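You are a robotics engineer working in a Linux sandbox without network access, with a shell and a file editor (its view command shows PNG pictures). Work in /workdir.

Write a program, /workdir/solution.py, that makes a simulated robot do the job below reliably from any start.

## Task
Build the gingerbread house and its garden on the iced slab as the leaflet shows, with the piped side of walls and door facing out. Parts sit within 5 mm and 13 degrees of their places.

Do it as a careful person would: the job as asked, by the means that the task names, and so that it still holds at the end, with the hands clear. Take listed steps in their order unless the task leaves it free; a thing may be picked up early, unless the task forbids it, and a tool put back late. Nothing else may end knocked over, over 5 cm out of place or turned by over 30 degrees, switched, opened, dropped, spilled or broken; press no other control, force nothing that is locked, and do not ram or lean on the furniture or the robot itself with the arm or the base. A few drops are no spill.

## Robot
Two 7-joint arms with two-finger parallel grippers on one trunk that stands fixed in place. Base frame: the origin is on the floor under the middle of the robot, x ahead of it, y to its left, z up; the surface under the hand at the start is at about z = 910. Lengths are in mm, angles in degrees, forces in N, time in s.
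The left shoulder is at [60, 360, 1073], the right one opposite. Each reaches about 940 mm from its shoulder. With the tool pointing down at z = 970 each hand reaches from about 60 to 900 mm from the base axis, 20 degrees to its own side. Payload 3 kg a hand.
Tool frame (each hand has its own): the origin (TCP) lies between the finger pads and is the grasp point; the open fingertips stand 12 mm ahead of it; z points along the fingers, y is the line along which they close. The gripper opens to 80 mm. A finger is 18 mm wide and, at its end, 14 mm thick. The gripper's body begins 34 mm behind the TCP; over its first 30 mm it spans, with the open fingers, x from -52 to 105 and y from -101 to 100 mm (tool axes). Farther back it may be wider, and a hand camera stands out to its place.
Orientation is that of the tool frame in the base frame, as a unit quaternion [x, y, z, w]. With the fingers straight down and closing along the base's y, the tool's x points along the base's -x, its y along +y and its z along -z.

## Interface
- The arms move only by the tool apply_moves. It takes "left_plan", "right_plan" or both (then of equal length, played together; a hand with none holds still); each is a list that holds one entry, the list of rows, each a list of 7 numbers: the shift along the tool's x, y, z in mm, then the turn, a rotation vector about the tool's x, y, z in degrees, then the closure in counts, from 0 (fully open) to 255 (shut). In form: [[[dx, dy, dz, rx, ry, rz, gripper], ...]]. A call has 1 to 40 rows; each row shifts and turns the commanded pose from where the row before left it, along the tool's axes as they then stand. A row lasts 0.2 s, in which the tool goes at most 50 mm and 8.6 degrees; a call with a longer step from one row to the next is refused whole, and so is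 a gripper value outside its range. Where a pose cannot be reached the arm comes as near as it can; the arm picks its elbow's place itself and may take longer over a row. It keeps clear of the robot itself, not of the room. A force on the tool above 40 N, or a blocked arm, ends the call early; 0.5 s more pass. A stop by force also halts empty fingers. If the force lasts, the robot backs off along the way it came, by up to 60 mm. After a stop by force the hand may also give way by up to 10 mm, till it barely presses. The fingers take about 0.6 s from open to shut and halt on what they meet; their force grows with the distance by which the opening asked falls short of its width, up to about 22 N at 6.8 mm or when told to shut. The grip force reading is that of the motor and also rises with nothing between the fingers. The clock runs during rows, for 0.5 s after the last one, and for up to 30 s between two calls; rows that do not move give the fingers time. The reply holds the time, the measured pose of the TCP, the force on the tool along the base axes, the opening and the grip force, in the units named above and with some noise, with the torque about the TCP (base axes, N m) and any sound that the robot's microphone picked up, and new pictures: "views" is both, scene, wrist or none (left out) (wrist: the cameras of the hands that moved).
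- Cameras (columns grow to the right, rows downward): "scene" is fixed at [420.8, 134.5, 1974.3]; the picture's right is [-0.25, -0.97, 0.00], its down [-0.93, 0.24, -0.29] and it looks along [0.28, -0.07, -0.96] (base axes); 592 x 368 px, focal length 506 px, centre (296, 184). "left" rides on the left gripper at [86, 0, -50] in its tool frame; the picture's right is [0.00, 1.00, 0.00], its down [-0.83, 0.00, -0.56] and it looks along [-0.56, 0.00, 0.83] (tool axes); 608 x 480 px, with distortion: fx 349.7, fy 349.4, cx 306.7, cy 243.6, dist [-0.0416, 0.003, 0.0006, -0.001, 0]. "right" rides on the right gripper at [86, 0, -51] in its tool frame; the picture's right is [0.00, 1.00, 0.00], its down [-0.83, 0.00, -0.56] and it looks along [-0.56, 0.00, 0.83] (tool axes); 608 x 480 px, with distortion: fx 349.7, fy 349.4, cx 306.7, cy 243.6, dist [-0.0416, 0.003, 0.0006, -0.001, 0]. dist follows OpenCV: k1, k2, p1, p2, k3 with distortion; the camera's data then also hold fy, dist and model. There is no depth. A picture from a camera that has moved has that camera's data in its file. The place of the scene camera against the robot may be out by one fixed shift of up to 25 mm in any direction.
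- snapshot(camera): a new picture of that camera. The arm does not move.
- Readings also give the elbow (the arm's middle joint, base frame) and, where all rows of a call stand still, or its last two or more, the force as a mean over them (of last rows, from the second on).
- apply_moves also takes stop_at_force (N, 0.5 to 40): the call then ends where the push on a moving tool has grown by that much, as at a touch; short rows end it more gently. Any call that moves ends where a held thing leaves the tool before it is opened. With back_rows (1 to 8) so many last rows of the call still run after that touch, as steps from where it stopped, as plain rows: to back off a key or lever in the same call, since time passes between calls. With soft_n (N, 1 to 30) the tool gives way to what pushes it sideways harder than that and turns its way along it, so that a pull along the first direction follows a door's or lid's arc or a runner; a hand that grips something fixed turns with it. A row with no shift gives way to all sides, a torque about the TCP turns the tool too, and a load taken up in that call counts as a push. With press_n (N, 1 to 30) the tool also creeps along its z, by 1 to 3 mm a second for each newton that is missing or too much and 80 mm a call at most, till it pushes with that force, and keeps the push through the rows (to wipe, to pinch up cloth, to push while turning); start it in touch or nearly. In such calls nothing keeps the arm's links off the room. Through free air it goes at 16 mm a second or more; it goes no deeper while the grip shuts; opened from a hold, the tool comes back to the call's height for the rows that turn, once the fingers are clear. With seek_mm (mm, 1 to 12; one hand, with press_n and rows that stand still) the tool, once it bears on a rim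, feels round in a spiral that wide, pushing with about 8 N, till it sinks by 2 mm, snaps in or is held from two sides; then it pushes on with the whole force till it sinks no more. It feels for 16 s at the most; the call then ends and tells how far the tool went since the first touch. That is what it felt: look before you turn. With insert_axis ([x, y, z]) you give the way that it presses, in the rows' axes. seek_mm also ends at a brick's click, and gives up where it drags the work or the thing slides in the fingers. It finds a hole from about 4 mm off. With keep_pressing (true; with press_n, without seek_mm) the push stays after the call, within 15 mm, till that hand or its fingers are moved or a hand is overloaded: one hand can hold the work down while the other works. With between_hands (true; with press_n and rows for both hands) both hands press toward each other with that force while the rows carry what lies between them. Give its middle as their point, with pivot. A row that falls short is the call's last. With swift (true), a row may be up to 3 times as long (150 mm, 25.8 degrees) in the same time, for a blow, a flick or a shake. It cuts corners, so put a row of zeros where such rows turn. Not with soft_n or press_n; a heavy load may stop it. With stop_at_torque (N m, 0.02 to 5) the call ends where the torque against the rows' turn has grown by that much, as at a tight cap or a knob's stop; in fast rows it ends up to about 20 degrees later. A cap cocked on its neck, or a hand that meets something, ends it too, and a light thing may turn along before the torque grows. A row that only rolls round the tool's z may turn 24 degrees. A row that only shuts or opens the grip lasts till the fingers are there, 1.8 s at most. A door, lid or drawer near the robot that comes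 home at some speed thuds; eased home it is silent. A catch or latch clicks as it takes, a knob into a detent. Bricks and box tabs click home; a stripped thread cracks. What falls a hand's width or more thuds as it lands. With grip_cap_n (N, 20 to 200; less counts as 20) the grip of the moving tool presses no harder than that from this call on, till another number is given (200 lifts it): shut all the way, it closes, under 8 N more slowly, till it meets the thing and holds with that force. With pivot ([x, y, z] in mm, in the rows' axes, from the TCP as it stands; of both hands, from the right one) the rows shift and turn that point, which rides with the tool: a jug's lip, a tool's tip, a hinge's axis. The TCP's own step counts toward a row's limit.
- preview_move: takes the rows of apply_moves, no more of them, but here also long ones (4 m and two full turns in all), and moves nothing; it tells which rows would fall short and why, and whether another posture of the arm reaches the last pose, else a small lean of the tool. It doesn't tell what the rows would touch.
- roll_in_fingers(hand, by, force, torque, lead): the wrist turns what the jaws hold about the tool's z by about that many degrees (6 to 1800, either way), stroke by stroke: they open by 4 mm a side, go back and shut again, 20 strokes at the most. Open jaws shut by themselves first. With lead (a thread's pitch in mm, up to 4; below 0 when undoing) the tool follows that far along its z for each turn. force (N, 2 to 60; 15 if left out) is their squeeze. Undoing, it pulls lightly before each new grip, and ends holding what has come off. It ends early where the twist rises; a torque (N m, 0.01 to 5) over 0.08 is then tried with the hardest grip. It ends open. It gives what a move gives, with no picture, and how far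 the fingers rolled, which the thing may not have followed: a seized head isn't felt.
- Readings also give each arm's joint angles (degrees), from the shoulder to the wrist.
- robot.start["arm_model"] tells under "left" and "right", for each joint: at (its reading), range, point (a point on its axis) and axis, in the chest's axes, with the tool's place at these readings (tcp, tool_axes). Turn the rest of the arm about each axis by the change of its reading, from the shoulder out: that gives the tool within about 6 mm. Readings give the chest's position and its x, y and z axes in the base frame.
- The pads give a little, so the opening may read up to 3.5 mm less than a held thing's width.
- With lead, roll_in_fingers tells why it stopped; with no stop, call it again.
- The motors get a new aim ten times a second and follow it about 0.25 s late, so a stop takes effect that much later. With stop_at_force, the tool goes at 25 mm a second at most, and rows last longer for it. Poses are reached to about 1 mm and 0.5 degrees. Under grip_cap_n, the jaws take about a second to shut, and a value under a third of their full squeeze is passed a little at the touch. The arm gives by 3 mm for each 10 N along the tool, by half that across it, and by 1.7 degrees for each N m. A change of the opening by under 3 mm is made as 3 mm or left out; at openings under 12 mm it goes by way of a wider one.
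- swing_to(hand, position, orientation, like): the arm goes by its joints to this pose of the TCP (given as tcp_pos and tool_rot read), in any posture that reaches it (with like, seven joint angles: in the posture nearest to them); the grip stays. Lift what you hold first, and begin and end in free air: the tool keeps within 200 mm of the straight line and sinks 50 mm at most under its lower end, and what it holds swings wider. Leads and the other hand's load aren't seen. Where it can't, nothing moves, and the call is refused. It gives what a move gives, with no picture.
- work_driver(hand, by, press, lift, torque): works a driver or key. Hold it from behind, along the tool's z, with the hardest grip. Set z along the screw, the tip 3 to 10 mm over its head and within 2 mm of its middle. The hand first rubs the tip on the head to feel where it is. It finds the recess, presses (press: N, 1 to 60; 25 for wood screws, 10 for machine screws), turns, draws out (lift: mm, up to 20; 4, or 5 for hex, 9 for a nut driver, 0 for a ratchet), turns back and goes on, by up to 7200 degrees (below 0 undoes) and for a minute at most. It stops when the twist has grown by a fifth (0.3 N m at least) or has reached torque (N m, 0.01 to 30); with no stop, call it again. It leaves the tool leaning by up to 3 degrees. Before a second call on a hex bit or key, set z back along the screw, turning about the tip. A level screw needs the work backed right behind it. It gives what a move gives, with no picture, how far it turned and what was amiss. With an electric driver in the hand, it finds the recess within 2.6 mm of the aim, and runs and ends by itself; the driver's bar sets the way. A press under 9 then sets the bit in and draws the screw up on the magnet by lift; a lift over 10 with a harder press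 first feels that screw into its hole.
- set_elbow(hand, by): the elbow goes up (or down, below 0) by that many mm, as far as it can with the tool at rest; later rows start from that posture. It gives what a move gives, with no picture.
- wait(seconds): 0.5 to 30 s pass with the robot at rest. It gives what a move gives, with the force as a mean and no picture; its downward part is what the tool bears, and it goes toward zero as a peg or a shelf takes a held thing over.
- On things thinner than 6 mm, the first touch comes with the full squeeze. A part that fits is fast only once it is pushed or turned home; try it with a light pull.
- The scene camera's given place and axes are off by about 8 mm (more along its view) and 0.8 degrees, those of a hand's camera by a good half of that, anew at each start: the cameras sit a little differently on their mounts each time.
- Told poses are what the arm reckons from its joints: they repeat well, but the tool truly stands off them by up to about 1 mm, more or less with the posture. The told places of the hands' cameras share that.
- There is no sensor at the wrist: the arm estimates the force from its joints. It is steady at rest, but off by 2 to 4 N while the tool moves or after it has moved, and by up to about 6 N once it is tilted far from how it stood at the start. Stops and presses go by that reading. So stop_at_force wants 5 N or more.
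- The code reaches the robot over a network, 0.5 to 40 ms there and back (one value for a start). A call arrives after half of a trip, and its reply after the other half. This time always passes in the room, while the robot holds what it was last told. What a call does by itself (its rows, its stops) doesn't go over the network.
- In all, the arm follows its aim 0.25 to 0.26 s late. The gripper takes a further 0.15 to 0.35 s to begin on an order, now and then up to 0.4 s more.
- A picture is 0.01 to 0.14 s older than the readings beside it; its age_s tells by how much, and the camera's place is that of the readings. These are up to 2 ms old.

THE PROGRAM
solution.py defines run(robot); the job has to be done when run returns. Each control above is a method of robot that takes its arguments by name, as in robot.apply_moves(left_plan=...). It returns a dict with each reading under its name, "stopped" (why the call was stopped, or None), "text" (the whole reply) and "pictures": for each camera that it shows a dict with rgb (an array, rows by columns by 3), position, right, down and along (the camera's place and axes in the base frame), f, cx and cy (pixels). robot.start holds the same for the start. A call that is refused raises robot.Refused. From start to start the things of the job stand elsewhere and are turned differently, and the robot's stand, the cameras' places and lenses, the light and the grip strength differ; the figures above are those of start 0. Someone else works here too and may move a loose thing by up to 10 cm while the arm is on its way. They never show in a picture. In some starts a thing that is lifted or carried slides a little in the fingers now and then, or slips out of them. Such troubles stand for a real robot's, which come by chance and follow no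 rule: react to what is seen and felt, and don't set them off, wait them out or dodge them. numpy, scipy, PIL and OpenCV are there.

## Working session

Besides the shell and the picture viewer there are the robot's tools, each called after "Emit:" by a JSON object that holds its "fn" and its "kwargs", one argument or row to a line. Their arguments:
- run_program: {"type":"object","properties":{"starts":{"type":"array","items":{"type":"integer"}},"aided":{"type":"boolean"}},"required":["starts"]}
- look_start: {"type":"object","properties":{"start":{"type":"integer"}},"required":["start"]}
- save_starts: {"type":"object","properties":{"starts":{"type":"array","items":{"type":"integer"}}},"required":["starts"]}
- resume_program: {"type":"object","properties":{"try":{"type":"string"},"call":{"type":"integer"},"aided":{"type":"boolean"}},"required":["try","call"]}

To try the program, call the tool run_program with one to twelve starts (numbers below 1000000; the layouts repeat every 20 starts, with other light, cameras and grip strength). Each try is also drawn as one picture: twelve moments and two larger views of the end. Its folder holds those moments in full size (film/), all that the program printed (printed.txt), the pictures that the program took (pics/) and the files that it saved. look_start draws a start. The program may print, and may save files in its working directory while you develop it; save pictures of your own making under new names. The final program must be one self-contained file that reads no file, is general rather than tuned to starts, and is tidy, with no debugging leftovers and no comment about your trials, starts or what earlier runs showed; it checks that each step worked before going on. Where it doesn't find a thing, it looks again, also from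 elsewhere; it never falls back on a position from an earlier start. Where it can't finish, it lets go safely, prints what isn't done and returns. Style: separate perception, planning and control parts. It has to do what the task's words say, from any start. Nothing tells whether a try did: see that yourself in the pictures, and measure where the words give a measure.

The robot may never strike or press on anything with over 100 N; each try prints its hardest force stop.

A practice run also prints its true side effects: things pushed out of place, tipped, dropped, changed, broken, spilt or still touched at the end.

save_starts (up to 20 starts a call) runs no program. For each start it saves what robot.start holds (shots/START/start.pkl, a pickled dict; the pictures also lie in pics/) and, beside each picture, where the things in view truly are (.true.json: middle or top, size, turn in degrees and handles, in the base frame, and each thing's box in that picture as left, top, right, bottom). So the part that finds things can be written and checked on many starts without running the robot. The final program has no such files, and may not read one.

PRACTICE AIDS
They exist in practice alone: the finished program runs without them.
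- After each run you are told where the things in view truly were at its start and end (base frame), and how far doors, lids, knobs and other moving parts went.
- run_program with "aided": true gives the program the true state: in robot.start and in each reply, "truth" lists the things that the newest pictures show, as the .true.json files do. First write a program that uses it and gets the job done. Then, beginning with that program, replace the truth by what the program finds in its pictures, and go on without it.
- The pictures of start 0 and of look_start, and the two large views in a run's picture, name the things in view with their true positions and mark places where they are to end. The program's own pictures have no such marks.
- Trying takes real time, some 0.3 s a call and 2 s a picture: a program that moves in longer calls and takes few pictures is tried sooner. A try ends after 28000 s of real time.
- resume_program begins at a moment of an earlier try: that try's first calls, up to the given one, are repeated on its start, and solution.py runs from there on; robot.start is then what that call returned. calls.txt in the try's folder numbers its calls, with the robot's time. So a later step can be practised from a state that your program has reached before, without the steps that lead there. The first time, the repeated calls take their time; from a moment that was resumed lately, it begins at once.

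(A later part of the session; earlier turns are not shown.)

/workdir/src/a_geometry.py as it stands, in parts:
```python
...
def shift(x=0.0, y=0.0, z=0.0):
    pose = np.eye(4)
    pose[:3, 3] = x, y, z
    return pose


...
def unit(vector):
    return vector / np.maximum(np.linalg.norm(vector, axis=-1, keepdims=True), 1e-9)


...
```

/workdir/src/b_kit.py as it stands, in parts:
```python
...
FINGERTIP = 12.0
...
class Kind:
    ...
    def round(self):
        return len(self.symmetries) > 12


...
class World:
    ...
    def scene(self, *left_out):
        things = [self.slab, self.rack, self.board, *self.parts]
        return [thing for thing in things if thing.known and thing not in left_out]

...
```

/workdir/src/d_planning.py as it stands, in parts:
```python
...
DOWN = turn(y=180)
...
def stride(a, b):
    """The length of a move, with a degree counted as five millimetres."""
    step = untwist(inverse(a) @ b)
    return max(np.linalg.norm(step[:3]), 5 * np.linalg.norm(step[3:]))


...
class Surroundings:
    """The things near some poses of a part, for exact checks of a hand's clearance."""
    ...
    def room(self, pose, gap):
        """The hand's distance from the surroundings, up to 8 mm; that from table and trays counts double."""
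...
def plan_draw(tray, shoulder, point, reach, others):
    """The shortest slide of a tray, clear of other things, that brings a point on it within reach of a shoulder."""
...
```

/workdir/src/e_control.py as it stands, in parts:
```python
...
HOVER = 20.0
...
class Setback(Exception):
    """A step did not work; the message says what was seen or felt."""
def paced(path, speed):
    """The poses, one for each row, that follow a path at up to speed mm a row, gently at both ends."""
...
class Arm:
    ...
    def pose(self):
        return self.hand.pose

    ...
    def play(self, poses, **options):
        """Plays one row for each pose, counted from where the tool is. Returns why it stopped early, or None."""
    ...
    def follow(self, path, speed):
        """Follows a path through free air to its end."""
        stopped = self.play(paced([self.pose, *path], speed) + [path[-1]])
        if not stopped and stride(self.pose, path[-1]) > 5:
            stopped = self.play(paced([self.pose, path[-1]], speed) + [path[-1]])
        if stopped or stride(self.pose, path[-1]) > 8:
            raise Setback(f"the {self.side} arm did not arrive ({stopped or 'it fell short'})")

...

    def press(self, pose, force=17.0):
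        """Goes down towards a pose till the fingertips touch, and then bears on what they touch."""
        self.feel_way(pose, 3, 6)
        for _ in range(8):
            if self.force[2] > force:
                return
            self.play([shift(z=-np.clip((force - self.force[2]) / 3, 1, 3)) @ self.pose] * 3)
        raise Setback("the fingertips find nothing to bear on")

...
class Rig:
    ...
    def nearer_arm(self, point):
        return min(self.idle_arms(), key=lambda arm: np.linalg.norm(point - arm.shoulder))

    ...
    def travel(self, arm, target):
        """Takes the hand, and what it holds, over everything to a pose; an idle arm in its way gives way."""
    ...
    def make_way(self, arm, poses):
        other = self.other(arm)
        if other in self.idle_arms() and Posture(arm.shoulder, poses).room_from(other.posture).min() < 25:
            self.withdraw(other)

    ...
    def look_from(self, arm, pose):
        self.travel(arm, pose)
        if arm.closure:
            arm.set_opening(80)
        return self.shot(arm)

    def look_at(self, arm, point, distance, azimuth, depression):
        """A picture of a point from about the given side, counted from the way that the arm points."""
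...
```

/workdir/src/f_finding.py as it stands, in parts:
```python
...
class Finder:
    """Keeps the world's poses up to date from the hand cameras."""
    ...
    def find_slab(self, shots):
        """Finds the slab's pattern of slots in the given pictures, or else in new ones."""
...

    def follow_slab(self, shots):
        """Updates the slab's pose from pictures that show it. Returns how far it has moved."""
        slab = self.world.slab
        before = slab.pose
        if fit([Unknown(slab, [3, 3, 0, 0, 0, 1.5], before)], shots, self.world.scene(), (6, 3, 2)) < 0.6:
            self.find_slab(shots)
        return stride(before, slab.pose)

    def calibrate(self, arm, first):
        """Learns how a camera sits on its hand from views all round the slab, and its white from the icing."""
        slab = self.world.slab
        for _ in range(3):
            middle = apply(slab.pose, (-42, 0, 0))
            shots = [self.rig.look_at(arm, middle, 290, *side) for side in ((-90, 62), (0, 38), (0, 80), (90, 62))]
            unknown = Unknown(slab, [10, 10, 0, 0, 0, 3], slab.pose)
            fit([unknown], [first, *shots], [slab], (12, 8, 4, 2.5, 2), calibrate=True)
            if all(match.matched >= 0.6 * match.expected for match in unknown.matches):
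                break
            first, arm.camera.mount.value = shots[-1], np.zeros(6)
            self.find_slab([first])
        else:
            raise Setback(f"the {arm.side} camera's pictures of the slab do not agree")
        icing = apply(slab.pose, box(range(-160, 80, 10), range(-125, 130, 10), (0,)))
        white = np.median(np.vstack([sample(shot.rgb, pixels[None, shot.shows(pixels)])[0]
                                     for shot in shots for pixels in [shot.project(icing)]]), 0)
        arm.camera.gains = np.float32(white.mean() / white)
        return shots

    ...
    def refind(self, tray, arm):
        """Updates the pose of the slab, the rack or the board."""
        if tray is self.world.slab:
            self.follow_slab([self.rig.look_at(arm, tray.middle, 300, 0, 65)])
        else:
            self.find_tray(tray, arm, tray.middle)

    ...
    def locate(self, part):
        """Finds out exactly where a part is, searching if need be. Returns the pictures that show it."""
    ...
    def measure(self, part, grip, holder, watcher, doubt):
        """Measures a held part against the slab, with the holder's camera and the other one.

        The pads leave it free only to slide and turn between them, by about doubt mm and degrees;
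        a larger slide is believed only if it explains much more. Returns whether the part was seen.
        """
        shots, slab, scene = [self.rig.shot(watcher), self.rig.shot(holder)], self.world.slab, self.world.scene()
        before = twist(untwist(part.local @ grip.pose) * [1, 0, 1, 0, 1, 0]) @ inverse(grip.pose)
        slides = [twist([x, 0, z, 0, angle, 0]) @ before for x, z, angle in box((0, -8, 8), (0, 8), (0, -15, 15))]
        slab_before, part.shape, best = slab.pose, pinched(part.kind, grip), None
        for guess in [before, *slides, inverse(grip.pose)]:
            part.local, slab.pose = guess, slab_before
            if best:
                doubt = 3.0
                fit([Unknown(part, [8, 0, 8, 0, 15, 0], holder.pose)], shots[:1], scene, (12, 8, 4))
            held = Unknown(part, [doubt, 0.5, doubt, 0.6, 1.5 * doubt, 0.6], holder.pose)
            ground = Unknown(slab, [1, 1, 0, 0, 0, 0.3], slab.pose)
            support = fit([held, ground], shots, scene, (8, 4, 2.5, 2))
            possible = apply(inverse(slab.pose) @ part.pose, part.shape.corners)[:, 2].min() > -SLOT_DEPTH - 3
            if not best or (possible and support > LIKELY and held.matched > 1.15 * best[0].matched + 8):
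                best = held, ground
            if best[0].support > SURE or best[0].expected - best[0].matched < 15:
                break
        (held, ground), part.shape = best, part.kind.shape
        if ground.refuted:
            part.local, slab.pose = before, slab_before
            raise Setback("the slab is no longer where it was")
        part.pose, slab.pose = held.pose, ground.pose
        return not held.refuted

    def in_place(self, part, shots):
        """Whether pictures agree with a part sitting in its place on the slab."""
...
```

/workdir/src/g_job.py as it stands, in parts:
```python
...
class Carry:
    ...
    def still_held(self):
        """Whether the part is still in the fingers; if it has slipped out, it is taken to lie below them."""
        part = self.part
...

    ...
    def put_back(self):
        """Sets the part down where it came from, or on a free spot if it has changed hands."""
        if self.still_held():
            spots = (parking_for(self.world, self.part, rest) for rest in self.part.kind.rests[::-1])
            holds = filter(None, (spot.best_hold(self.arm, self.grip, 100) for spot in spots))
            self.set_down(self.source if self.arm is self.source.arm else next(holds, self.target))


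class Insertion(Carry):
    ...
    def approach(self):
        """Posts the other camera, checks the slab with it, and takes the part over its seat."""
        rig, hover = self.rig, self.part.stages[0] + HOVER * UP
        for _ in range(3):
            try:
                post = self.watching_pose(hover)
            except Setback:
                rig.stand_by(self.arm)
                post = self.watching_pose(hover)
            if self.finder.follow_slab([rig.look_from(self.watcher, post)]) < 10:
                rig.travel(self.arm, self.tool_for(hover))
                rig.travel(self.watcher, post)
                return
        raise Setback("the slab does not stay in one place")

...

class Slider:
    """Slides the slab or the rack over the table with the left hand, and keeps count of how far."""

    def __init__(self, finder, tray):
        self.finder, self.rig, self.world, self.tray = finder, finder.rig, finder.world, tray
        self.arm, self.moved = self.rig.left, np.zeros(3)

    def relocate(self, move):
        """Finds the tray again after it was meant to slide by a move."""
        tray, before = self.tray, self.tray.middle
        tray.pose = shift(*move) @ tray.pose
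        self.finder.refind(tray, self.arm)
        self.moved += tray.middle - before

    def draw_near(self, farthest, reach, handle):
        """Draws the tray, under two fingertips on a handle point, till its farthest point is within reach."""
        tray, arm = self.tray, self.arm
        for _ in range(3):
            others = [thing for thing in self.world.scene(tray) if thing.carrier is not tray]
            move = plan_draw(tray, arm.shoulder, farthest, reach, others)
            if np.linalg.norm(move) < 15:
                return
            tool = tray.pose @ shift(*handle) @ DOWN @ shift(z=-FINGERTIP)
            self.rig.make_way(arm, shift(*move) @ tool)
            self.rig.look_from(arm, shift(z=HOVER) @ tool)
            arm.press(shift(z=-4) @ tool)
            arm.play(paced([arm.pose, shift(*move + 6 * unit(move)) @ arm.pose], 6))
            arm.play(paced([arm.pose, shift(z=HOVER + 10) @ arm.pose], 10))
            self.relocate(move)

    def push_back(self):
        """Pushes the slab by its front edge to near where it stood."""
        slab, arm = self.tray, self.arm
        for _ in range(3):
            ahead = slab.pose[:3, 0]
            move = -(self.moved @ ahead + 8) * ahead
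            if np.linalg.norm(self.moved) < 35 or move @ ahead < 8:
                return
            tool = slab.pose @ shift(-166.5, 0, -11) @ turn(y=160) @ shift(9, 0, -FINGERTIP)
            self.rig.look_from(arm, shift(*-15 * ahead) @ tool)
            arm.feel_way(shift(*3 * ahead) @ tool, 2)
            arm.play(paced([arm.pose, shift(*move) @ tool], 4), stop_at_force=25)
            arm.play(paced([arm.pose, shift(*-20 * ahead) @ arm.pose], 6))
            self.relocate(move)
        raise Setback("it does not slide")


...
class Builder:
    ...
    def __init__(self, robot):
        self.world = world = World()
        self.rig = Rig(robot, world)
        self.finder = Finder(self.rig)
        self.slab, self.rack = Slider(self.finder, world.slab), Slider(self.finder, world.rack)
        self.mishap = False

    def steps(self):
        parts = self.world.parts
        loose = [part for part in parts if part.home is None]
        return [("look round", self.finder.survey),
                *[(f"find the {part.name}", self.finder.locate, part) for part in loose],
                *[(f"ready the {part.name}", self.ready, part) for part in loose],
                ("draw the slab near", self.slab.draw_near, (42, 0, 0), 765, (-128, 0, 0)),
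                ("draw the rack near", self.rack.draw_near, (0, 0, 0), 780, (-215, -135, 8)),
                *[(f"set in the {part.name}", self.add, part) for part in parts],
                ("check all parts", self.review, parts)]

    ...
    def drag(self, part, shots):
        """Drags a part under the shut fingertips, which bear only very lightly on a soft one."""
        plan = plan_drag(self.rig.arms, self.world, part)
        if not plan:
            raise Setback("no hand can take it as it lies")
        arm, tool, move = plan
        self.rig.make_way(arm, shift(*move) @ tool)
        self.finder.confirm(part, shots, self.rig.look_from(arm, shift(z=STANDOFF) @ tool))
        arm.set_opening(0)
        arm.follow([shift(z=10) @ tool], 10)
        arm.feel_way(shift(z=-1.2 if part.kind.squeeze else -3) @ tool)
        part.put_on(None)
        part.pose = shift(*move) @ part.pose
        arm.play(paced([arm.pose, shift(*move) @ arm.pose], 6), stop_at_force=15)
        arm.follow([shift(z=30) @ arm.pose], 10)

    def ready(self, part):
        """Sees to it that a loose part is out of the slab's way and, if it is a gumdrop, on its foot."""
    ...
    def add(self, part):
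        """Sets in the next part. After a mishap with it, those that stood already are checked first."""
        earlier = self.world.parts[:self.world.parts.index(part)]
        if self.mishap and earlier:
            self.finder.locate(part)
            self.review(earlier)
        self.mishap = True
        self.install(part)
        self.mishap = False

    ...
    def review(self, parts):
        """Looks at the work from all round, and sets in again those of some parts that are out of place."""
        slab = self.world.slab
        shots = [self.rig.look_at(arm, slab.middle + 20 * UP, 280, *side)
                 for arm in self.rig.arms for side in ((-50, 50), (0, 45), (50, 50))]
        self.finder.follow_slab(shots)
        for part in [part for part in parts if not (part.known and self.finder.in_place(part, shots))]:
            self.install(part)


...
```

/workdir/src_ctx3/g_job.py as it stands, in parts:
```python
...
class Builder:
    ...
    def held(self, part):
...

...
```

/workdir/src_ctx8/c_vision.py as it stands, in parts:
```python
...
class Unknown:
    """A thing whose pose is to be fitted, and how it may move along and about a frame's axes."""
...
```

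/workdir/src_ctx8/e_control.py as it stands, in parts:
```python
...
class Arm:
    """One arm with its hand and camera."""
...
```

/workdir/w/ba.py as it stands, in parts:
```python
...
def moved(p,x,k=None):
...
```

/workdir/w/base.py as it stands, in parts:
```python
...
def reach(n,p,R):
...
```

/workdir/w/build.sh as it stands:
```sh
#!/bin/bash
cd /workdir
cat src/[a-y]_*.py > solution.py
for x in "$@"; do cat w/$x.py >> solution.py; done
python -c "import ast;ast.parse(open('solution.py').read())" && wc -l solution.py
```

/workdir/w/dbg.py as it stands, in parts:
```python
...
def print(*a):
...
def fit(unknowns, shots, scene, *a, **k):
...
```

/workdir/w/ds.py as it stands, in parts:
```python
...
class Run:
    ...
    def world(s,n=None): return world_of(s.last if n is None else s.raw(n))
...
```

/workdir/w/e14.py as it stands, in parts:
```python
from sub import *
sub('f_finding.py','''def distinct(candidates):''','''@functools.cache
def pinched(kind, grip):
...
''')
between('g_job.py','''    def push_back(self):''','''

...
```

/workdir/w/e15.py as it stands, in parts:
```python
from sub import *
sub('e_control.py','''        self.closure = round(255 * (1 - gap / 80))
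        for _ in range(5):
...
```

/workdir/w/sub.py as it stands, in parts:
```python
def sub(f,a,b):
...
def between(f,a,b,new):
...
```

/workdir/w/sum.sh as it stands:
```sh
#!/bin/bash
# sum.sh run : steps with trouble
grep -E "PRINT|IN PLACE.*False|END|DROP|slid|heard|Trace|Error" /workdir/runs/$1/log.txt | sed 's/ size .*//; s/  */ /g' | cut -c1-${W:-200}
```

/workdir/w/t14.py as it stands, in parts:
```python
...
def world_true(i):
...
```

View /workdir/pics/v.png

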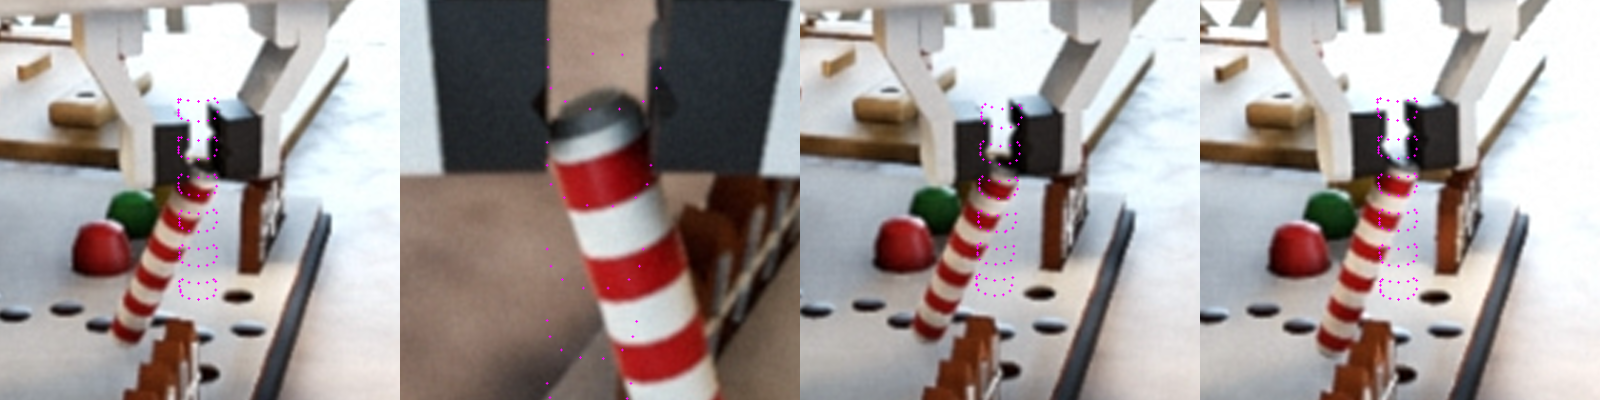

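```bash
cd /workdir; cat > w/e16.py <<'E'
from sub import *
between('f_finding.py','    def follow_slab(self, shots):','    def calibrate(','''    def follow(self, tray, shots):
        """Updates a tray's pose from pictures that should show it, or else finds it anew. Returns how far it has moved."""
        before = tray.pose
        if fit([Unknown(tray, [3, 3, 0, 0, 0, 1.5], before)], shots, self.world.scene(), (6, 3, 2)) < 0.6:
            tray.pose = before
            if tray is self.world.slab:
                self.find_slab(shots)
            else:
                self.refind(tray, self.rig.nearer_arm(tray.middle))
        return stride(before, tray.pose)

''')
sub('f_finding.py','self.follow_slab([self.rig.look_at(arm, tray.middle, 300, 0, 65)])','self.follow(tray, [self.rig.look_at(arm, tray.middle, 300, 0, 65)])')
sub('f_finding.py','''        if ground.refuted:
            part.local, slab.pose = before, slab_before
            raise Setback("the slab is no longer where it was")
        part.pose, slab.pose = held.pose, ground.pose
''','''        part.local, slab.pose = before, slab_before
        if ground.refuted:
            raise Setback("the slab is no longer where it was")
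        if not held.refuted:
            part.pose, slab.pose = held.pose, ground.pose
''')
sub('g_job.py','self.finder.follow_slab([rig.look_from(self.watcher, post)])','self.finder.follow(self.world.slab, [rig.look_from(self.watcher, post)])')
sub('g_job.py','self.finder.follow_slab(shots)','self.finder.follow(slab, shots)')
between('g_job.py','class Slider:','    def relocate(','''class Slider:
    """Slides the slab or the rack over the table with the left hand, and keeps count of how far.

    The fingertips bear on a handle point of the tray; its farthest point of work has to come within a reach.
    """

    def __init__(self, finder, tray, handle, farthest, reach):
        self.finder, self.rig, self.world, self.tray = finder, finder.rig, finder.world, tray
        self.handle, self.farthest, self.reach = handle, farthest, reach
        self.arm, self.moved = self.rig.left, np.zeros(3)

''')
between('g_job.py','    def draw_near(self','    def push_back','''    def draw_near(self, slack=15):
        """Draws the tray under two fingertips till it is within reach, give or take some slack."""
        tray, arm = self.tray, self.arm
        for _ in range(4):
            others = [thing for thing in self.world.scene(tray) if thing.carrier is not tray]
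            move = plan_draw(tray, arm.shoulder, self.farthest, self.reach, others)
            tool = tray.pose @ shift(*self.handle) @ DOWN @ shift(z=-FINGERTIP)
            if np.linalg.norm(move) < slack or Surroundings(self.world, tray, tool[None]).room(tool, 80) < 2:
                return
            self.rig.make_way(arm, shift(*move) @ tool)
            if self.finder.follow(tray, [self.rig.look_from(arm, shift(z=HOVER) @ tool)]) < 8:
                self.rig.travel(arm, shift(z=HOVER) @ tool)
                arm.press(shift(z=-4) @ tool)
                arm.play(paced([arm.pose, shift(*move + 6 * unit(move)) @ arm.pose], 6))
                arm.rise(30)
                self.relocate(move)

''')
sub('g_job.py','''        self.slab, self.rack = Slider(self.finder, world.slab), Slider(self.finder, world.rack)
''','''        self.slab = Slider(self.finder, world.slab, (-128, 0, 0), (42, 0, 0), 765)
        self.rack = Slider(self.finder, world.rack, (-215, -135, 8), (0, 0, 0), 780)
''')
sub('g_job.py','self.slab.draw_near, (42, 0, 0), 765, (-128, 0, 0))','self.slab.draw_near)')
sub('g_job.py','self.rack.draw_near, (0, 0, 0), 780, (-215, -135, 8))','self.rack.draw_near)')
sub('g_job.py','''        """Sets in the next part. After a mishap with it, those that stood already are checked first."""
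        earlier = self.world.parts[:self.world.parts.index(part)]
        if self.mishap and earlier:
            self.finder.locate(part)
            self.review(earlier)
''','''        """Sets in the next part. After a mishap with it, the trays and the parts that stood already are checked first."""
        earlier = self.world.parts[:self.world.parts.index(part)]
        if self.mishap:
            self.finder.locate(part)
            self.review(earlier)
            self.slab.draw_near(30)
            self.rack.draw_near(30)
''')
sub('g_job.py','''        if self.still_held():
            spots =''','''        if self.still_held():
            self.arm.rise(30)
            spots =''')
sub('g_job.py','''        arm.follow([shift(z=30) @ arm.pose], 10)

    def ready''','''        arm.rise(30)

    def ready''')
sub('e_control.py','''    def press(self, pose''','''    def rise(self, height):
        """Goes straight up by a height, or as much of it as the arm reaches."""
        self.play(paced([self.pose, shift(z=height) @ self.pose], 10))

    def press(self, pose''')
E
cd w && python e16.py; cd ..; grep -n follow_slab src/*.py w/dbg.py; cat w/ds.py | head -50; cat w/t14.py | head -40
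```

```text
"loads the shots that dbg.py saved in a run folder"
from lib import *
def world_of(d):
    w=World();names={t.name:t for t in [w.slab,w.rack,w.board,w.backdrop,*w.parts]}
    for n,(p,c) in d['world'].items(): names[n].local=p
    for n,(p,c) in d['world'].items():
        if c in names: names[n].put_on(names[c])
    return w
class Run:
        s.d={int(f[-7:-4]):f for f in glob.glob(f'/workdir/runs/{path}/s[0-9]*.pkl')}
        s.cams={'left':Camera(),'right':Camera()}
        s.last=s.raw(max(s.d))
        for c,(m,g) in zip(s.cams.values(),s.last['mounts']): c.mount.value=m;c.gains=g
    def raw(s,n): return pickle.load(open(s.d[n],'rb'))
    def world(s,n=None): return world_of(s.last if n is None else s.raw(n))
    def shot(s,n):
        d=s.raw(n);p=dict(d['picture']);p['rgb']=cv2.imdecode(d['jpg'],1)
        sh=Shot(p,s.cams[d['side']],[Thing('hand',hand_shape(round(g)),pose=q) for g,q in d['hands']]);sh.n=n
        return sh
def crop(shot,point,h=60,scale=3,things=(),img=None):
    im=np.uint8(shot.rgb[:,:,::-1]) if img is None else np.uint8(np.dstack([img]*3)*255)
    im=cv2.resize(im,None,fx=scale,fy=scale,interpolation=cv2.INTER_CUBIC)
    for t in things:
        for c in t.colours:
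            l,_=outline(t,c,[],shot.pose[:3,3])
            for p in shot.project(apply(t.pose,l)): cv2.circle(im,tuple(np.int32((p+.5)*scale)),1,(255,0,255),-1)
    c=np.int32(shot.project(np.array(point,float))*scale);H=h*scale
    im=cv2.copyMakeBorder(im,H,H,H,H,0);c=np.clip(c,0,[im.shape[1]-2*H,im.shape[0]-2*H])
    return cv2.rotate(im[c[1]:c[1]+2*H,c[0]:c[0]+2*H],cv2.ROTATE_180)
def recal(st):
    r=Run(f'008_start{st}');m,P=pickle.load(open('recal.pkl','rb'))[st]
    for k,c in r.cams.items(): c.mount.value=m[k]
    w=r.world();w.slab.pose=P
    return r,w
def plan_view(shot,frame,xr,yr,z,s=3,shape=None):
    a=np.arange(yr[1],yr[0],-1/s);b=np.arange(xr[1],xr[0],-1/s);A,B=np.meshgrid(a,b)
    uv=shot.project(apply(frame,np.dstack([B,A,A*0+z]))).astype('f4')
    im=np.uint8(np.clip(cv2.remap(shot.rgb,uv[...,0],uv[...,1],cv2.INTER_CUBIC),0,255))[:,:,::-1].copy()
    for v in range(int(yr[0])//20*20+20,int(yr[1]),20): x=int((yr[1]-v)*s);cv2.putText(im,str(v),(x-10,im.shape[0]-12),0,.35,(255,0,0));cv2.line(im,(x,im.shape[0]-8),(x,im.shape[0]),(255,0,0))
    for v in range(int(xr[0])//20*20+20,int(xr[1]),20): y=int((xr[1]-v)*s);cv2.putText(im,str(v),(9,y+3),0,.35,(255,0,0));cv2.line(im,(0,y),(8,y),(255,0,0))
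    if shape:
        for c,p in shape.pieces:
            cv2.polylines(im,[cv2.convexHull(np.int32(np.c_[(yr[1]-p[:,1])*s,(xr[1]-p[:,0])*s]))],True,(0,255,0),1)
    return im
def refit_tray(w,tray,shots):
    parts=w.load(tray);pieces=[(c,apply(p.local,k)) for p in parts for c,k in p.shape.pieces]
    t=Thing('t',Shape(tray.shape.pieces+pieces),('brown','green'),tray.pose);u=Unknown(t,[10,10,.5,0,0,4]);fit([u],shots,[],(8,4,3,2));tray.pose=t.pose
    t.colours=('wood','brown','green');u2=Unknown(t,[.01]*6);fit([u2],shots,[],(4,2));return u,u2
def state_world(run,call):
"offline planning over layouts"
from lib import *
from cam import start,truth
class A: pass
def world_true(i):
    w=World();T={t['name']:t for t in truth(i)}
    def P(n,sh): t=T[n];return shift(*t['centre'])@turn(z=t['yaw']+90)@shift(*-sh.middle)
    w.slab.pose=P('iced cake slab',SLAB);w.backdrop.pose=w.slab.pose
    w.rack.pose=P('plain gable wall',GABLE);w.board.pose=P('gingerbread chimney',CHIMNEY)
    for p in w.parts:
        if p.home is not None: p.carrier,p.local=p.tray,p.home
    t=T['wafer roll'];w.parts[8].pose=shift(*t['centre'])@turn(z=t['yaw']+90)@turn(y=90)@shift(z=-56)
    for k,p in enumerate(w.parts[11:14]): p.carrier=w.board;p.local=shift(-70,30+55*k)
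    arms=[]
    for s in('left','right'):
        a=A();a.side=s;st=start(i);a.shoulder=np.add(st["chest position"],st["arm_model"][s]["point"][0]);arms.append(a)
    return w,arms
def show(pl): return 'NONE' if pl is None else pl[0].arm.side[0]+('H' if len(pl)>2 else '')+f'{pl[0].grip.cost+pl[0].cost+pl[-1].cost:.1f}'
def plan(w,arms,p,target):
    src=source_of(w,p)
    g=p.kind.grips+spare_grips(p)
    return plan_transfer(arms,p.kind.grips,src,target,12) or plan_transfer(arms,g,src,target) or plan_handover(arms,g,src,target,apply(w.slab.pose,(-200,0,100)),HeightMap(w.scene()+[w.backdrop],22,TABLE+50))
def drawn(w,arms,o):
    for tray,pt,reach in((w.slab,(42,0,0),765),(w.rack,(0,0,0),780)):
        oth=[x for x in w.scene(tray) if x.carrier is not tray]
        m=plan_draw(tray,arms[0].shoulder,pt,reach,oth);o.append(f'{m[:2]} r{footprint_room(tray,oth,m):.0f}');tray.pose=shift(*m)@tray.pose
if __name__=='__main__':
  for i in map(int,sys.argv[1:]):
    w,arms=world_true(i);t=time.time();o=[]
    wf=w.parts[8]
    c=apply(inverse(w.slab.pose)@wf.pose,wf.shape.corners)[:,:2]
    if ((c>[-330,-170])&(c<[120,170])).all(1).any():
        tr=plan(w,arms,wf,parking_for(w,wf,wf.kind.rests[0],False));o.append('park '+show(tr))
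        if tr: wf.pose=tr[-1].part
    drawn(w,arms,o)
    for p in w.parts:
        tr=plan(w,arms,p,seat_of(w,p));o.append(show(tr));p.carrier=w.slab;p.local=p.seat
    print(i,*o,f'{time.time()-t:.0f}s',flush=True)
```

```bash
cd /workdir; sed -i 's/Surroundings(self.world, tray, tool\[None\])/Surroundings(self.world, tray, tray.pose[None])/' src/g_job.py; w/build.sh; cat w/lib.py; cat > w/t49.py <<'E'
from t14 import *
for i in (0,2,6,16,3):
    w,arms=world_true(i);o=[]
    for n in range(0,19):
        r=[]
        for tray,h in((w.slab,(-128,0,0)),(w.rack,(-215,-135,8))):
            tool=tray.pose@shift(*h)@DOWN@shift(z=-FINGERTIP)
            r.append(round(Surroundings(w,tray,tray.pose[None]).room(tool,80)))
        o.append(r)
        if n<18: p=w.parts[n];p.carrier=w.slab;p.local=p.seat
    print(i,o)
E
cd w; python t49.py
```

```text
2245 solution.py
import glob,pickle,json,time,sys
src=''.join(open(f).read() for f in sorted(glob.glob('/workdir/src/[a-y]_*.py')))
import types
S=types.ModuleType('S');sys.modules['S']=S;exec(compile(src,'S','exec'),S.__dict__)
globals().update({k:v for k,v in S.__dict__.items() if not k.startswith('__')})
np.set_printoptions(precision=2,suppress=True,linewidth=170)
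def load(pat): return [pickle.load(open(f,'rb')) for f in sorted(glob.glob(pat))]
def mkshot(p,cam,gap=80):
    s=Shot(p,cam);s.hands=[Thing('hand',hand_shape(round(p.get('gap',gap))),pose=s.told@inverse(CAMERA_IN_TOOL))];return s
def draw(shot,unknowns,scale=2,crop=None,rot=True):
    im=cv2.resize(np.uint8(shot.rgb[:,:,::-1]),None,fx=scale,fy=scale,interpolation=cv2.INTER_CUBIC)
    for u in unknowns:
        for m in u.matches:
            if m.shot is not shot: continue
            for p,r in zip(shot.project(apply(u.thing.pose,m.local)),m.residuals()):
                cv2.circle(im,tuple(np.int32((p+.5)*scale-.5+.5)),1,(0,255,0) if abs(r)<.6 else (255,255,0) if abs(r)<1.2 else (255,0,255),-1)
    if crop is not None:
        c=np.int32(shot.project(crop[0])*scale);h=crop[1];im=cv2.copyMakeBorder(im,h,h,h,h,0);c=np.clip(c,0,[im.shape[1]-2*h,im.shape[0]-2*h]);im=im[c[1]:c[1]+2*h,c[0]:c[0]+2*h]
    return cv2.rotate(im,cv2.ROTATE_180) if rot else im
def tile(ims,cols,out):
    ims=list(ims)
    while len(ims)%cols: ims.append(np.zeros_like(ims[0]))
    cv2.imwrite(out,np.vstack([np.hstack(ims[i:i+cols]) for i in range(0,len(ims),cols)]))
0 [[8, 8], [8, 8], [8, 8], [8, 8], [8, 8], [8, 8], [8, 8], [8, 8], [8, 8], [8, 8], [8, 8], [8, 8], [8, 8], [8, 8], [8, 8], [7, 8], [7, 8], [-5, 8], [-5, 8]]
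2 [[8, 8], [8, 8], [8, 8], [8, 8], [8, 8], [8, 8], [8, 8], [8, 8], [8, 8], [8, 8], [8, 8], [8, 8], [8, 8], [8, 8], [8, 8], [7, 8], [7, 8], [-5, 8], [-5, 8]]
6 [[8, 8], [8, 8], [8, 8], [8, 8], [8, 8], [8, 8], [8, 8], [8, 8], [8, 8], [8, 8], [8, 8], [8, 8], [8, 8], [8, 8], [8, 8], [7, 8], [7, 8], [-5, 8], [-5, 8]]
16 [[8, 8], [8, 8], [8, 8], [8, 8], [8, 8], [8, 8], [8, 8], [8, 8], [8, 8], [8, 8], [8, 8], [8, 8], [8, 8], [8, 8], [8, 8], [7, 8], [7, 8], [-5, 8], [-5, 8]]
3 [[8, 8], [8, 8], [8, 8], [8, 8], [8, 8], [8, 8], [8, 8], [8, 8], [8, 8], [8, 8], [8, 8], [8, 8], [8, 8], [8, 8], [8, 8], [7, 8], [7, 8], [-5, 8], [-5, 8]]
```

```bash
cd /workdir
w/build.sh dbg
```

```text
2365 solution.py
```

Emit:
{"fn": "run_program", "kwargs": {
  "starts": [123,129,134,135,136],
  "aided": true
}}

```text
start 123: the program ran to its end; ended at 2073 s after 1243 calls; force stops 0; side effects: none; picture: runs/027_start123/film.png
truly, at the start (base frame, mm): iced cake slab middle [699.0, -14.0, 919.0], turned -95.0 degrees; plain gable wall middle [781.0, 392.0, 968.0], turned -78.0 degrees; star gable wall middle [737.0, 382.0, 968.0], turned -78.0 degrees; gingerbread side wall middle [693.0, 373.0, 950.0], turned -78.0 degrees; gingerbread roof panel middle [781.0, -228.0, 944.0], turned -91.0 degrees; gingerbread fence middle [605.0, 355.0, 941.0], turned -78.0 degrees; peppermint stick middle [673.0, -221.0, 953.0], turned -91.0 degrees; gingerbread side wall middle [649.0, 364.0, 950.0], turned -78.0 degrees; gingerbread roof panel middle [779.0, -313.0, 944.0], turned -91.0 degrees; gingerbread fence middle [561.0, 345.0, 941.0], turned -78.0 degrees; peppermint stick middle [672.0, -271.0, 953.0], turned -91.0 degrees; wafer roll middle [889.0, -341.0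, 916.0], turned -16.0 degrees; chocolate door middle [662.0, 229.0, 947.0], turned -78.0 degrees; gingerbread chimney middle [669.0, -401.0, 977.0], turned -91.0 degrees; green tree biscuit middle [809.0, 259.0, 956.0], turned -78.0 degrees; white tree biscuit middle [735.0, 244.0, 961.0], turned -78.0 degrees
truly, at the end (base frame, mm): iced cake slab middle [654.0, -2.0, 919.0], turned -93.0 degrees; plain gable wall middle [741.0, -6.0, 966.0], turned -93.0 degrees; star gable wall middle [657.0, -2.0, 966.0], turned -92.0 degrees; gingerbread side wall middle [701.0, 41.0, 948.0], turned 177.0 degrees; gingerbread roof panel middle [701.0, 35.0, 1003.0], turned -93.0 degrees; gingerbread fence middle [554.0, 78.0, 939.0], turned -93.0 degrees; peppermint stick middle [552.0, 30.0, 951.0], turned 83.0 degrees; gingerbread side wall middle [696.0, -50.0, 948.0], turned -3.0 degrees; gingerbread roof panel middle [697.0, -44.0, 1003.0], turned 87.0 degrees; gingerbread fence middle [547.0, -70.0, 939.0], turned -93.0 degrees; peppermint stick middle [338.0, -325.0, 915.0], turned -174.0 degrees; wafer roll middle [675.0, -7.0, 983.0], turned -118.0 degrees; chocolate door middle [646.0, -1.0, 945.0], turned -93.0 degrees; gingerbread chimney middle [705.0, -77.0, 976.0], turned 178.0 degrees; green tree biscuit middle [624.0, 94.0, 954.0], turned -93.0 degrees; white tree biscuit middle [625.0, 94.0, 959.0], turned -3.0 degrees
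10 prints; FAILED ['Setback (set in the right stick): it slipped out of the fingers.']

start 129: the program ran to its end; ended at 1446 s after 1001 calls; force stops 0; side effects: none; picture: runs/027_start129/film.png
truly, at the start (base frame, mm): iced cake slab middle [689.0, 32.0, 919.0], turned -94.0 degrees; plain gable wall middle [812.0, 423.0, 968.0], turned -88.0 degrees; star gable wall middle [767.0, 421.0, 968.0], turned -88.0 degrees; gingerbread side wall middle [722.0, 419.0, 950.0], turned -88.0 degrees; gingerbread roof panel middle [755.0, -191.0, 944.0], turned -87.0 degrees; gingerbread fence middle [632.0, 416.0, 941.0], turned -88.0 degrees; peppermint stick middle [646.0, -191.0, 953.0], turned -87.0 degrees; gingerbread side wall middle [677.0, 418.0, 950.0], turned -88.0 degrees; gingerbread roof panel middle [759.0, -275.0, 944.0], turned -87.0 degrees; gingerbread fence middle [587.0, 415.0, 941.0], turned -88.0 degrees; peppermint stick middle [649.0, -241.0, 953.0], turned -87.0 degrees; wafer roll middle [743.0, -372.0, 933.0], turned -169.0 degrees; chocolate door middle [666.0, 282.0, 947.0], turned -88.0 degrees; gingerbread chimney middle [655.0, -371.0, 977.0], turned -87.0 degrees; green tree biscuit middle [816.0, 288.0, 956.0], turned -88.0 degrees; white tree biscuit middle [741.0, 285.0, 961.0], turned -88.0 degrees
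truly, at the end (base frame, mm): iced cake slab middle [669.0, 36.0, 919.0], turned -93.0 degrees; plain gable wall middle [756.0, 32.0, 966.0], turned -93.0 degrees; star gable wall middle [672.0, 35.0, 966.0], turned -93.0 degrees; gingerbread side wall middle [716.0, 80.0, 948.0], turned 177.0 degrees; gingerbread roof panel middle [716.0, 73.0, 1003.0], turned -93.0 degrees; gingerbread fence middle [569.0, 115.0, 939.0], turned -93.0 degrees; peppermint stick middle [567.0, 67.0, 951.0], turned 60.0 degrees; gingerbread side wall middle [711.0, -13.0, 948.0], turned -3.0 degrees; gingerbread roof panel middle [710.0, -6.0, 1003.0], turned 87.0 degrees; gingerbread fence middle [561.0, -32.0, 939.0], turned -93.0 degrees; peppermint stick middle [564.0, 15.0, 951.0], turned -22.0 degrees; wafer roll middle [714.0, 33.0, 1014.0], turned 87.0 degrees; chocolate door middle [661.0, 36.0, 945.0], turned -93.0 degrees; gingerbread chimney middle [719.0, -53.0, 975.0], turned -93.0 degrees; green tree biscuit middle [639.0, 132.0, 954.0], turned -94.0 degrees; white tree biscuit middle [639.0, 131.0, 959.0], turned -3.0 degrees
7 prints; FAILED ['The house and its garden stand.']

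start 134: the program ran to its end; ended at 1530 s after 1023 calls; force stops 1, the hardest at 40 N; side effects: none; picture: runs/027_start134/film.png
truly, at the start (base frame, mm): iced cake slab middle [725.0, 27.0, 919.0], turned -94.0 degrees; plain gable wall middle [788.0, 430.0, 968.0], turned -85.0 degrees; star gable wall middle [744.0, 426.0, 968.0], turned -85.0 degrees; gingerbread side wall middle [699.0, 422.0, 950.0], turned -85.0 degrees; gingerbread roof panel middle [763.0, -187.0, 944.0], turned -88.0 degrees; gingerbread fence middle [609.0, 415.0, 941.0], turned -85.0 degrees; peppermint stick middle [655.0, -185.0, 953.0], turned -88.0 degrees; gingerbread side wall middle [654.0, 419.0, 950.0], turned -85.0 degrees; gingerbread roof panel middle [766.0, -272.0, 944.0], turned -88.0 degrees; gingerbread fence middle [564.0, 412.0, 941.0], turned -85.0 degrees; peppermint stick middle [657.0, -235.0, 953.0], turned -88.0 degrees; wafer roll middle [692.0, -462.0, 916.0], turned -26.0 degrees; chocolate door middle [650.0, 283.0, 947.0], turned -85.0 degrees; gingerbread chimney middle [661.0, -365.0, 977.0], turned -88.0 degrees; green tree biscuit middle [799.0, 295.0, 956.0], turned -85.0 degrees; white tree biscuit middle [725.0, 289.0, 961.0], turned -85.0 degrees
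truly, at the end (base frame, mm): iced cake slab middle [717.0, 30.0, 919.0], turned -93.0 degrees; plain gable wall middle [804.0, 24.0, 966.0], turned -93.0 degrees; star gable wall middle [720.0, 29.0, 966.0], turned -93.0 degrees; gingerbread side wall middle [765.0, 73.0, 948.0], turned 177.0 degrees; gingerbread roof panel middle [764.0, 66.0, 1003.0], turned -93.0 degrees; gingerbread fence middle [617.0, 109.0, 939.0], turned 87.0 degrees; peppermint stick middle [615.0, 61.0, 951.0], turned 75.0 degrees; gingerbread side wall middle [759.0, -19.0, 948.0], turned -4.0 degrees; gingerbread roof panel middle [759.0, -13.0, 1003.0], turned 87.0 degrees; gingerbread fence middle [609.0, -38.0, 939.0], turned -93.0 degrees; peppermint stick middle [611.0, 9.0, 951.0], turned 23.0 degrees; wafer roll middle [762.0, 27.0, 1014.0], turned 87.0 degrees; chocolate door middle [709.0, 31.0, 945.0], turned -94.0 degrees; gingerbread chimney middle [766.0, -60.0, 975.0], turned 177.0 degrees; green tree biscuit middle [687.0, 125.0, 954.0], turned -93.0 degrees; white tree biscuit middle [687.0, 126.0, 959.0], turned -3.0 degrees
1 prints; ['The house and its garden stand.']

start 135: the program ran to its end; ended at 1697 s after 1104 calls; force stops 1, the hardest at 40 N; side effects: none; picture: runs/027_start135/film.png
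truly, at the start (base frame, mm): iced cake slab middle [779.0, -22.0, 919.0], turned -94.0 degrees; plain gable wall middle [831.0, 344.0, 968.0], turned -89.0 degrees; star gable wall middle [786.0, 343.0, 968.0], turned -89.0 degrees; gingerbread side wall middle [741.0, 343.0, 950.0], turned -89.0 degrees; gingerbread roof panel middle [825.0, -230.0, 944.0], turned -90.0 degrees; gingerbread fence middle [651.0, 342.0, 941.0], turned -89.0 degrees; peppermint stick middle [717.0, -225.0, 953.0], turned -90.0 degrees; gingerbread side wall middle [696.0, 342.0, 950.0], turned -89.0 degrees; gingerbread roof panel middle [825.0, -315.0, 944.0], turned -90.0 degrees; gingerbread fence middle [606.0, 341.0, 941.0], turned -89.0 degrees; peppermint stick middle [717.0, -275.0, 953.0], turned -90.0 degrees; wafer roll middle [805.0, -124.0, 934.0], turned -54.0 degrees; chocolate door middle [683.0, 207.0, 947.0], turned -89.0 degrees; gingerbread chimney middle [717.0, -405.0, 977.0], turned -90.0 degrees; green tree biscuit middle [833.0, 209.0, 956.0], turned -89.0 degrees; white tree biscuit middle [758.0, 208.0, 961.0], turned -89.0 degrees
truly, at the end (base frame, mm): iced cake slab middle [774.0, -3.0, 919.0], turned -92.0 degrees; plain gable wall middle [860.0, -6.0, 966.0], turned -92.0 degrees; star gable wall middle [776.0, -3.0, 966.0], turned -92.0 degrees; gingerbread side wall middle [819.0, 41.0, 948.0], turned 178.0 degrees; gingerbread roof panel middle [820.0, 35.0, 1003.0], turned -92.0 degrees; gingerbread fence middle [672.0, 74.0, 939.0], turned -92.0 degrees; peppermint stick middle [671.0, 27.0, 951.0], turned -130.0 degrees; gingerbread side wall middle [816.0, -52.0, 948.0], turned -3.0 degrees; gingerbread roof panel middle [817.0,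 -44.0, 1003.0], turned -92.0 degrees; gingerbread fence middle [666.0, -73.0, 939.0], turned -92.0 degrees; peppermint stick middle [675.0, -19.0, 950.0], turned -15.0 degrees; wafer roll middle [818.0, -5.0, 1014.0], turned 88.0 degrees; chocolate door middle [765.0, -3.0, 945.0], turned -93.0 degrees; gingerbread chimney middle [825.0, -91.0, 975.0], turned -92.0 degrees; green tree biscuit middle [742.0, 92.0, 954.0], turned -92.0 degrees; white tree biscuit middle [742.0, 91.0, 959.0], turned -2.0 degrees
3 prints; ['The house and its garden stand.']

start 136: the program ran to its end; ended at 1782 s after 1117 calls; force stops 0; side effects: none; picture: runs/027_start136/film.png
truly, at the start (base frame, mm): iced cake slab middle [781.0, 70.0, 919.0], turned -91.0 degrees; plain gable wall middle [858.0, 443.0, 968.0], turned -86.0 degrees; star gable wall middle [813.0, 440.0, 968.0], turned -86.0 degrees; gingerbread side wall middle [769.0, 436.0, 950.0], turned -86.0 degrees; gingerbread roof panel middle [792.0, -166.0, 944.0], turned -87.0 degrees; gingerbread fence middle [679.0, 429.0, 941.0], turned -86.0 degrees; peppermint stick middle [684.0, -167.0, 953.0], turned -87.0 degrees; gingerbread side wall middle [724.0, 433.0, 950.0], turned -86.0 degrees; gingerbread roof panel middle [797.0, -251.0, 944.0], turned -87.0 degrees; gingerbread fence middle [634.0, 426.0, 941.0], turned -86.0 degrees; peppermint stick middle [687.0, -217.0, 953.0], turned -87.0 degrees; wafer roll middle [812.0, -298.0, 928.0], turned 96.0 degrees; chocolate door middle [719.0, 297.0, 947.0], turned -86.0 degrees; gingerbread chimney middle [694.0, -347.0, 977.0], turned -87.0 degrees; green tree biscuit middle [869.0, 308.0, 956.0], turned -86.0 degrees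; white tree biscuit middle [794.0, 303.0, 961.0], turned -86.0 degrees
truly, at the end (base frame, mm): iced cake slab middle [773.0, 81.0, 919.0], turned -91.0 degrees; plain gable wall middle [860.0, 80.0, 966.0], turned -91.0 degrees; star gable wall middle [775.0, 81.0, 966.0], turned -91.0 degrees; gingerbread roof panel middle [817.0, 120.0, 1003.0], turned -91.0 degrees; gingerbread fence middle [669.0, 155.0, 939.0], turned 89.0 degrees; peppermint stick middle [669.0, 108.0, 951.0], turned 62.0 degrees; gingerbread roof panel middle [817.0, 41.0, 1003.0], turned 89.0 degrees; gingerbread fence middle [668.0, 8.0, 939.0], turned -91.0 degrees; peppermint stick middle [669.0, 56.0, 951.0], turned -19.0 degrees; wafer roll middle [818.0, 81.0, 1014.0], turned 89.0 degrees; chocolate door middle [764.0, 81.0, 945.0], turned -90.0 degrees; gingerbread chimney middle [826.0, -6.0, 975.0], turned -1.0 degrees; green tree biscuit middle [738.0, 175.0, 954.0], turned -91.0 degrees; white tree biscuit middle [738.0, 175.0, 959.0], turned -1.0 degrees; red gumdrop middle [720.0, 41.0, 932.0], turned 67.0 degrees; green gumdrop middle [719.0, 6.0, 932.0], turned 74.0 degrees
3 prints; ['The house and its garden stand.']
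```

```bash
cd /workdir; for r in 123 129 134 135 136; do echo "== $r"; W=175 w/sum.sh 027_start$r; grep -h "passed its limit" runs/027_start$r/log.txt | cut -c1-200; done
```

```text
== 123
[61 58s] slid slab [-56. 16. 0.] [-40.61 12.92 -0. ] -3.276554676060455
[73 61s] slid slab [-16. 0. 0.] [-44.84 12.78 -0. ] -3.1888604493112385
[513 126s] PRINT Setback (lowering the wafer roll): it does not hold still in the fingers.
[525 130s] PRINT Setback (lowering the wafer roll): it has slid so far in the fingers that the hand has no room.
[537 131s] PRINT Setback (put the wafer roll back): the right arm did not arrive (out of reach).
[541 131s] PRINT Setback (set in the wafer roll): it does not go in as it is held.
[581 148s] IN PLACE chimney False [ 3.69 11.99] [1.19 1.48 3.17] belief-truth [ 0.44 -12.3 2.67]
[662 237s] PRINT Setback (set in the wafer roll): it is nowhere to be seen.
[749 324s] PRINT Setback (set in the wafer roll): it is nowhere to be seen.
[837 412s] PRINT Setback (set in the wafer roll): it is nowhere to be seen.
[837 412s] PRINT FAILED set in the wafer roll
[1239 458s] PRINT Setback (lowering the right stick): it is not seen in the fingers.
[1243 458s] PRINT Setback (set in the right stick): it slipped out of the fingers.
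[1243 458s] END 2072.6
== 129
[62 58s] slid slab [-24. 8. 0.] [-11.51 3.41 0. ] -3.3276060641754737
[75 60s] slid slab [-16. 0. 0.] [-19.93 3.47 0. ] -3.255212511084349
[473 116s] PRINT Setback (set in the wafer roll): the left arm did not arrive (out of reach).
[474 116s] PRINT Setback (set in the wafer roll): the left arm did not arrive (out of reach).
[475 116s] PRINT Setback (set in the wafer roll): the left arm did not arrive (out of reach).
[476 117s] PRINT Setback (set in the wafer roll): the left arm did not arrive (out of reach).
[476 117s] PRINT FAILED set in the wafer roll
[614 130s] PRINT Setback (lowering the red gumdrop): it stopped 4 mm and 6 degrees from its place.
[932 188s] IN PLACE wafer roll False [414.49 75.9 ] [ 51.89 -403.06 -81.59] belief-truth [ 0.18 -0.26 0.21]
[1001 237s] PRINT The house and its garden stand.
[1001 237s] END 1446.1
== 134
[95 61s] slid slab [-64. 8. 0.] [-41.48 5.53 0. ] -3.412197301388649
[108 64s] slid slab [-24. 0. 0.] [-51.27 5.66 0. ] -3.3635298913264684
[1014 297s] slid slab [43.44 -2.57 0. ] [-51.36 5.64 0. ] -3.3220571949438225
[1021 297s] slid slab [43.53 -2.53 0. ] [-7.48 2.96 0. ] -3.2813430686387433
[1023 297s] PRINT The house and its garden stand.
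[1023 297s] END 1529.7
[1010 295s]    TEXT ['stopped in row 3 (left hand): the force on the tool passed its limit at 40 N (the readings are from after the stop); the commanded pose is now the measured one']
== 135
[100 62s] slid slab [-136. 24. 0.] [-124.17 23.32 -0. ] -2.071641792830438
[324 93s] PRINT Setback (lowering the chimney): it is not seen in the fingers.
[328 93s] PRINT Setback (set in the chimney): it slipped out of the fingers.
[1095 299s] slid slab [116.86 -4.28 -0. ] [-124.1 23.26 -0. ] -2.010660574402481
[1102 299s] slid slab [116.76 -4.1 0. ] [-5.33 18.15 -0. ] -2.424460098190899
[1104 299s] PRINT The house and its garden stand.
[1104 299s] END 1697.0
[1091 297s]    TEXT ['stopped in row 3 (left hand): the force on the tool passed its limit at 40 N (the readings are from after the stop); the commanded pose is now the measured one']
== 136
[127 63s] slid slab [-96. 16. 0.] [-67.25 11.5 -0. ] -0.4499981622979578
[139 64s] slid slab [-32. 0. 0.] [-92.58 11.58 -0. ] -0.29056105101102897
[153 68s] slid rack [-24. 0. 0.] [-26.5 -1.17 -0. ] 4.040644490459445
[194 73s] IN PLACE plain gable False [2.65 1.48] [-1.62 0.54 -2.03] belief-truth [ 8.53 0.44 -1.53]
[194 73s] PRINT Setback (set in the plain gable): it is not seen in its place after it was let go.
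[603 142s] IN PLACE left roof panel False [4.65 2.76] [-0.79 4.1 2.04] belief-truth [0.34 2.25 2.14]
[603 142s] PRINT Setback (set in the left roof panel): it is not seen in its place after it was let go.
[1115 327s] slid slab [84.63 -0.44 -0. ] [-8.35 11.11 -0. ] -0.5021827309948923
[1117 327s] PRINT The house and its garden stand.
[1117 327s] END 1782.3
```

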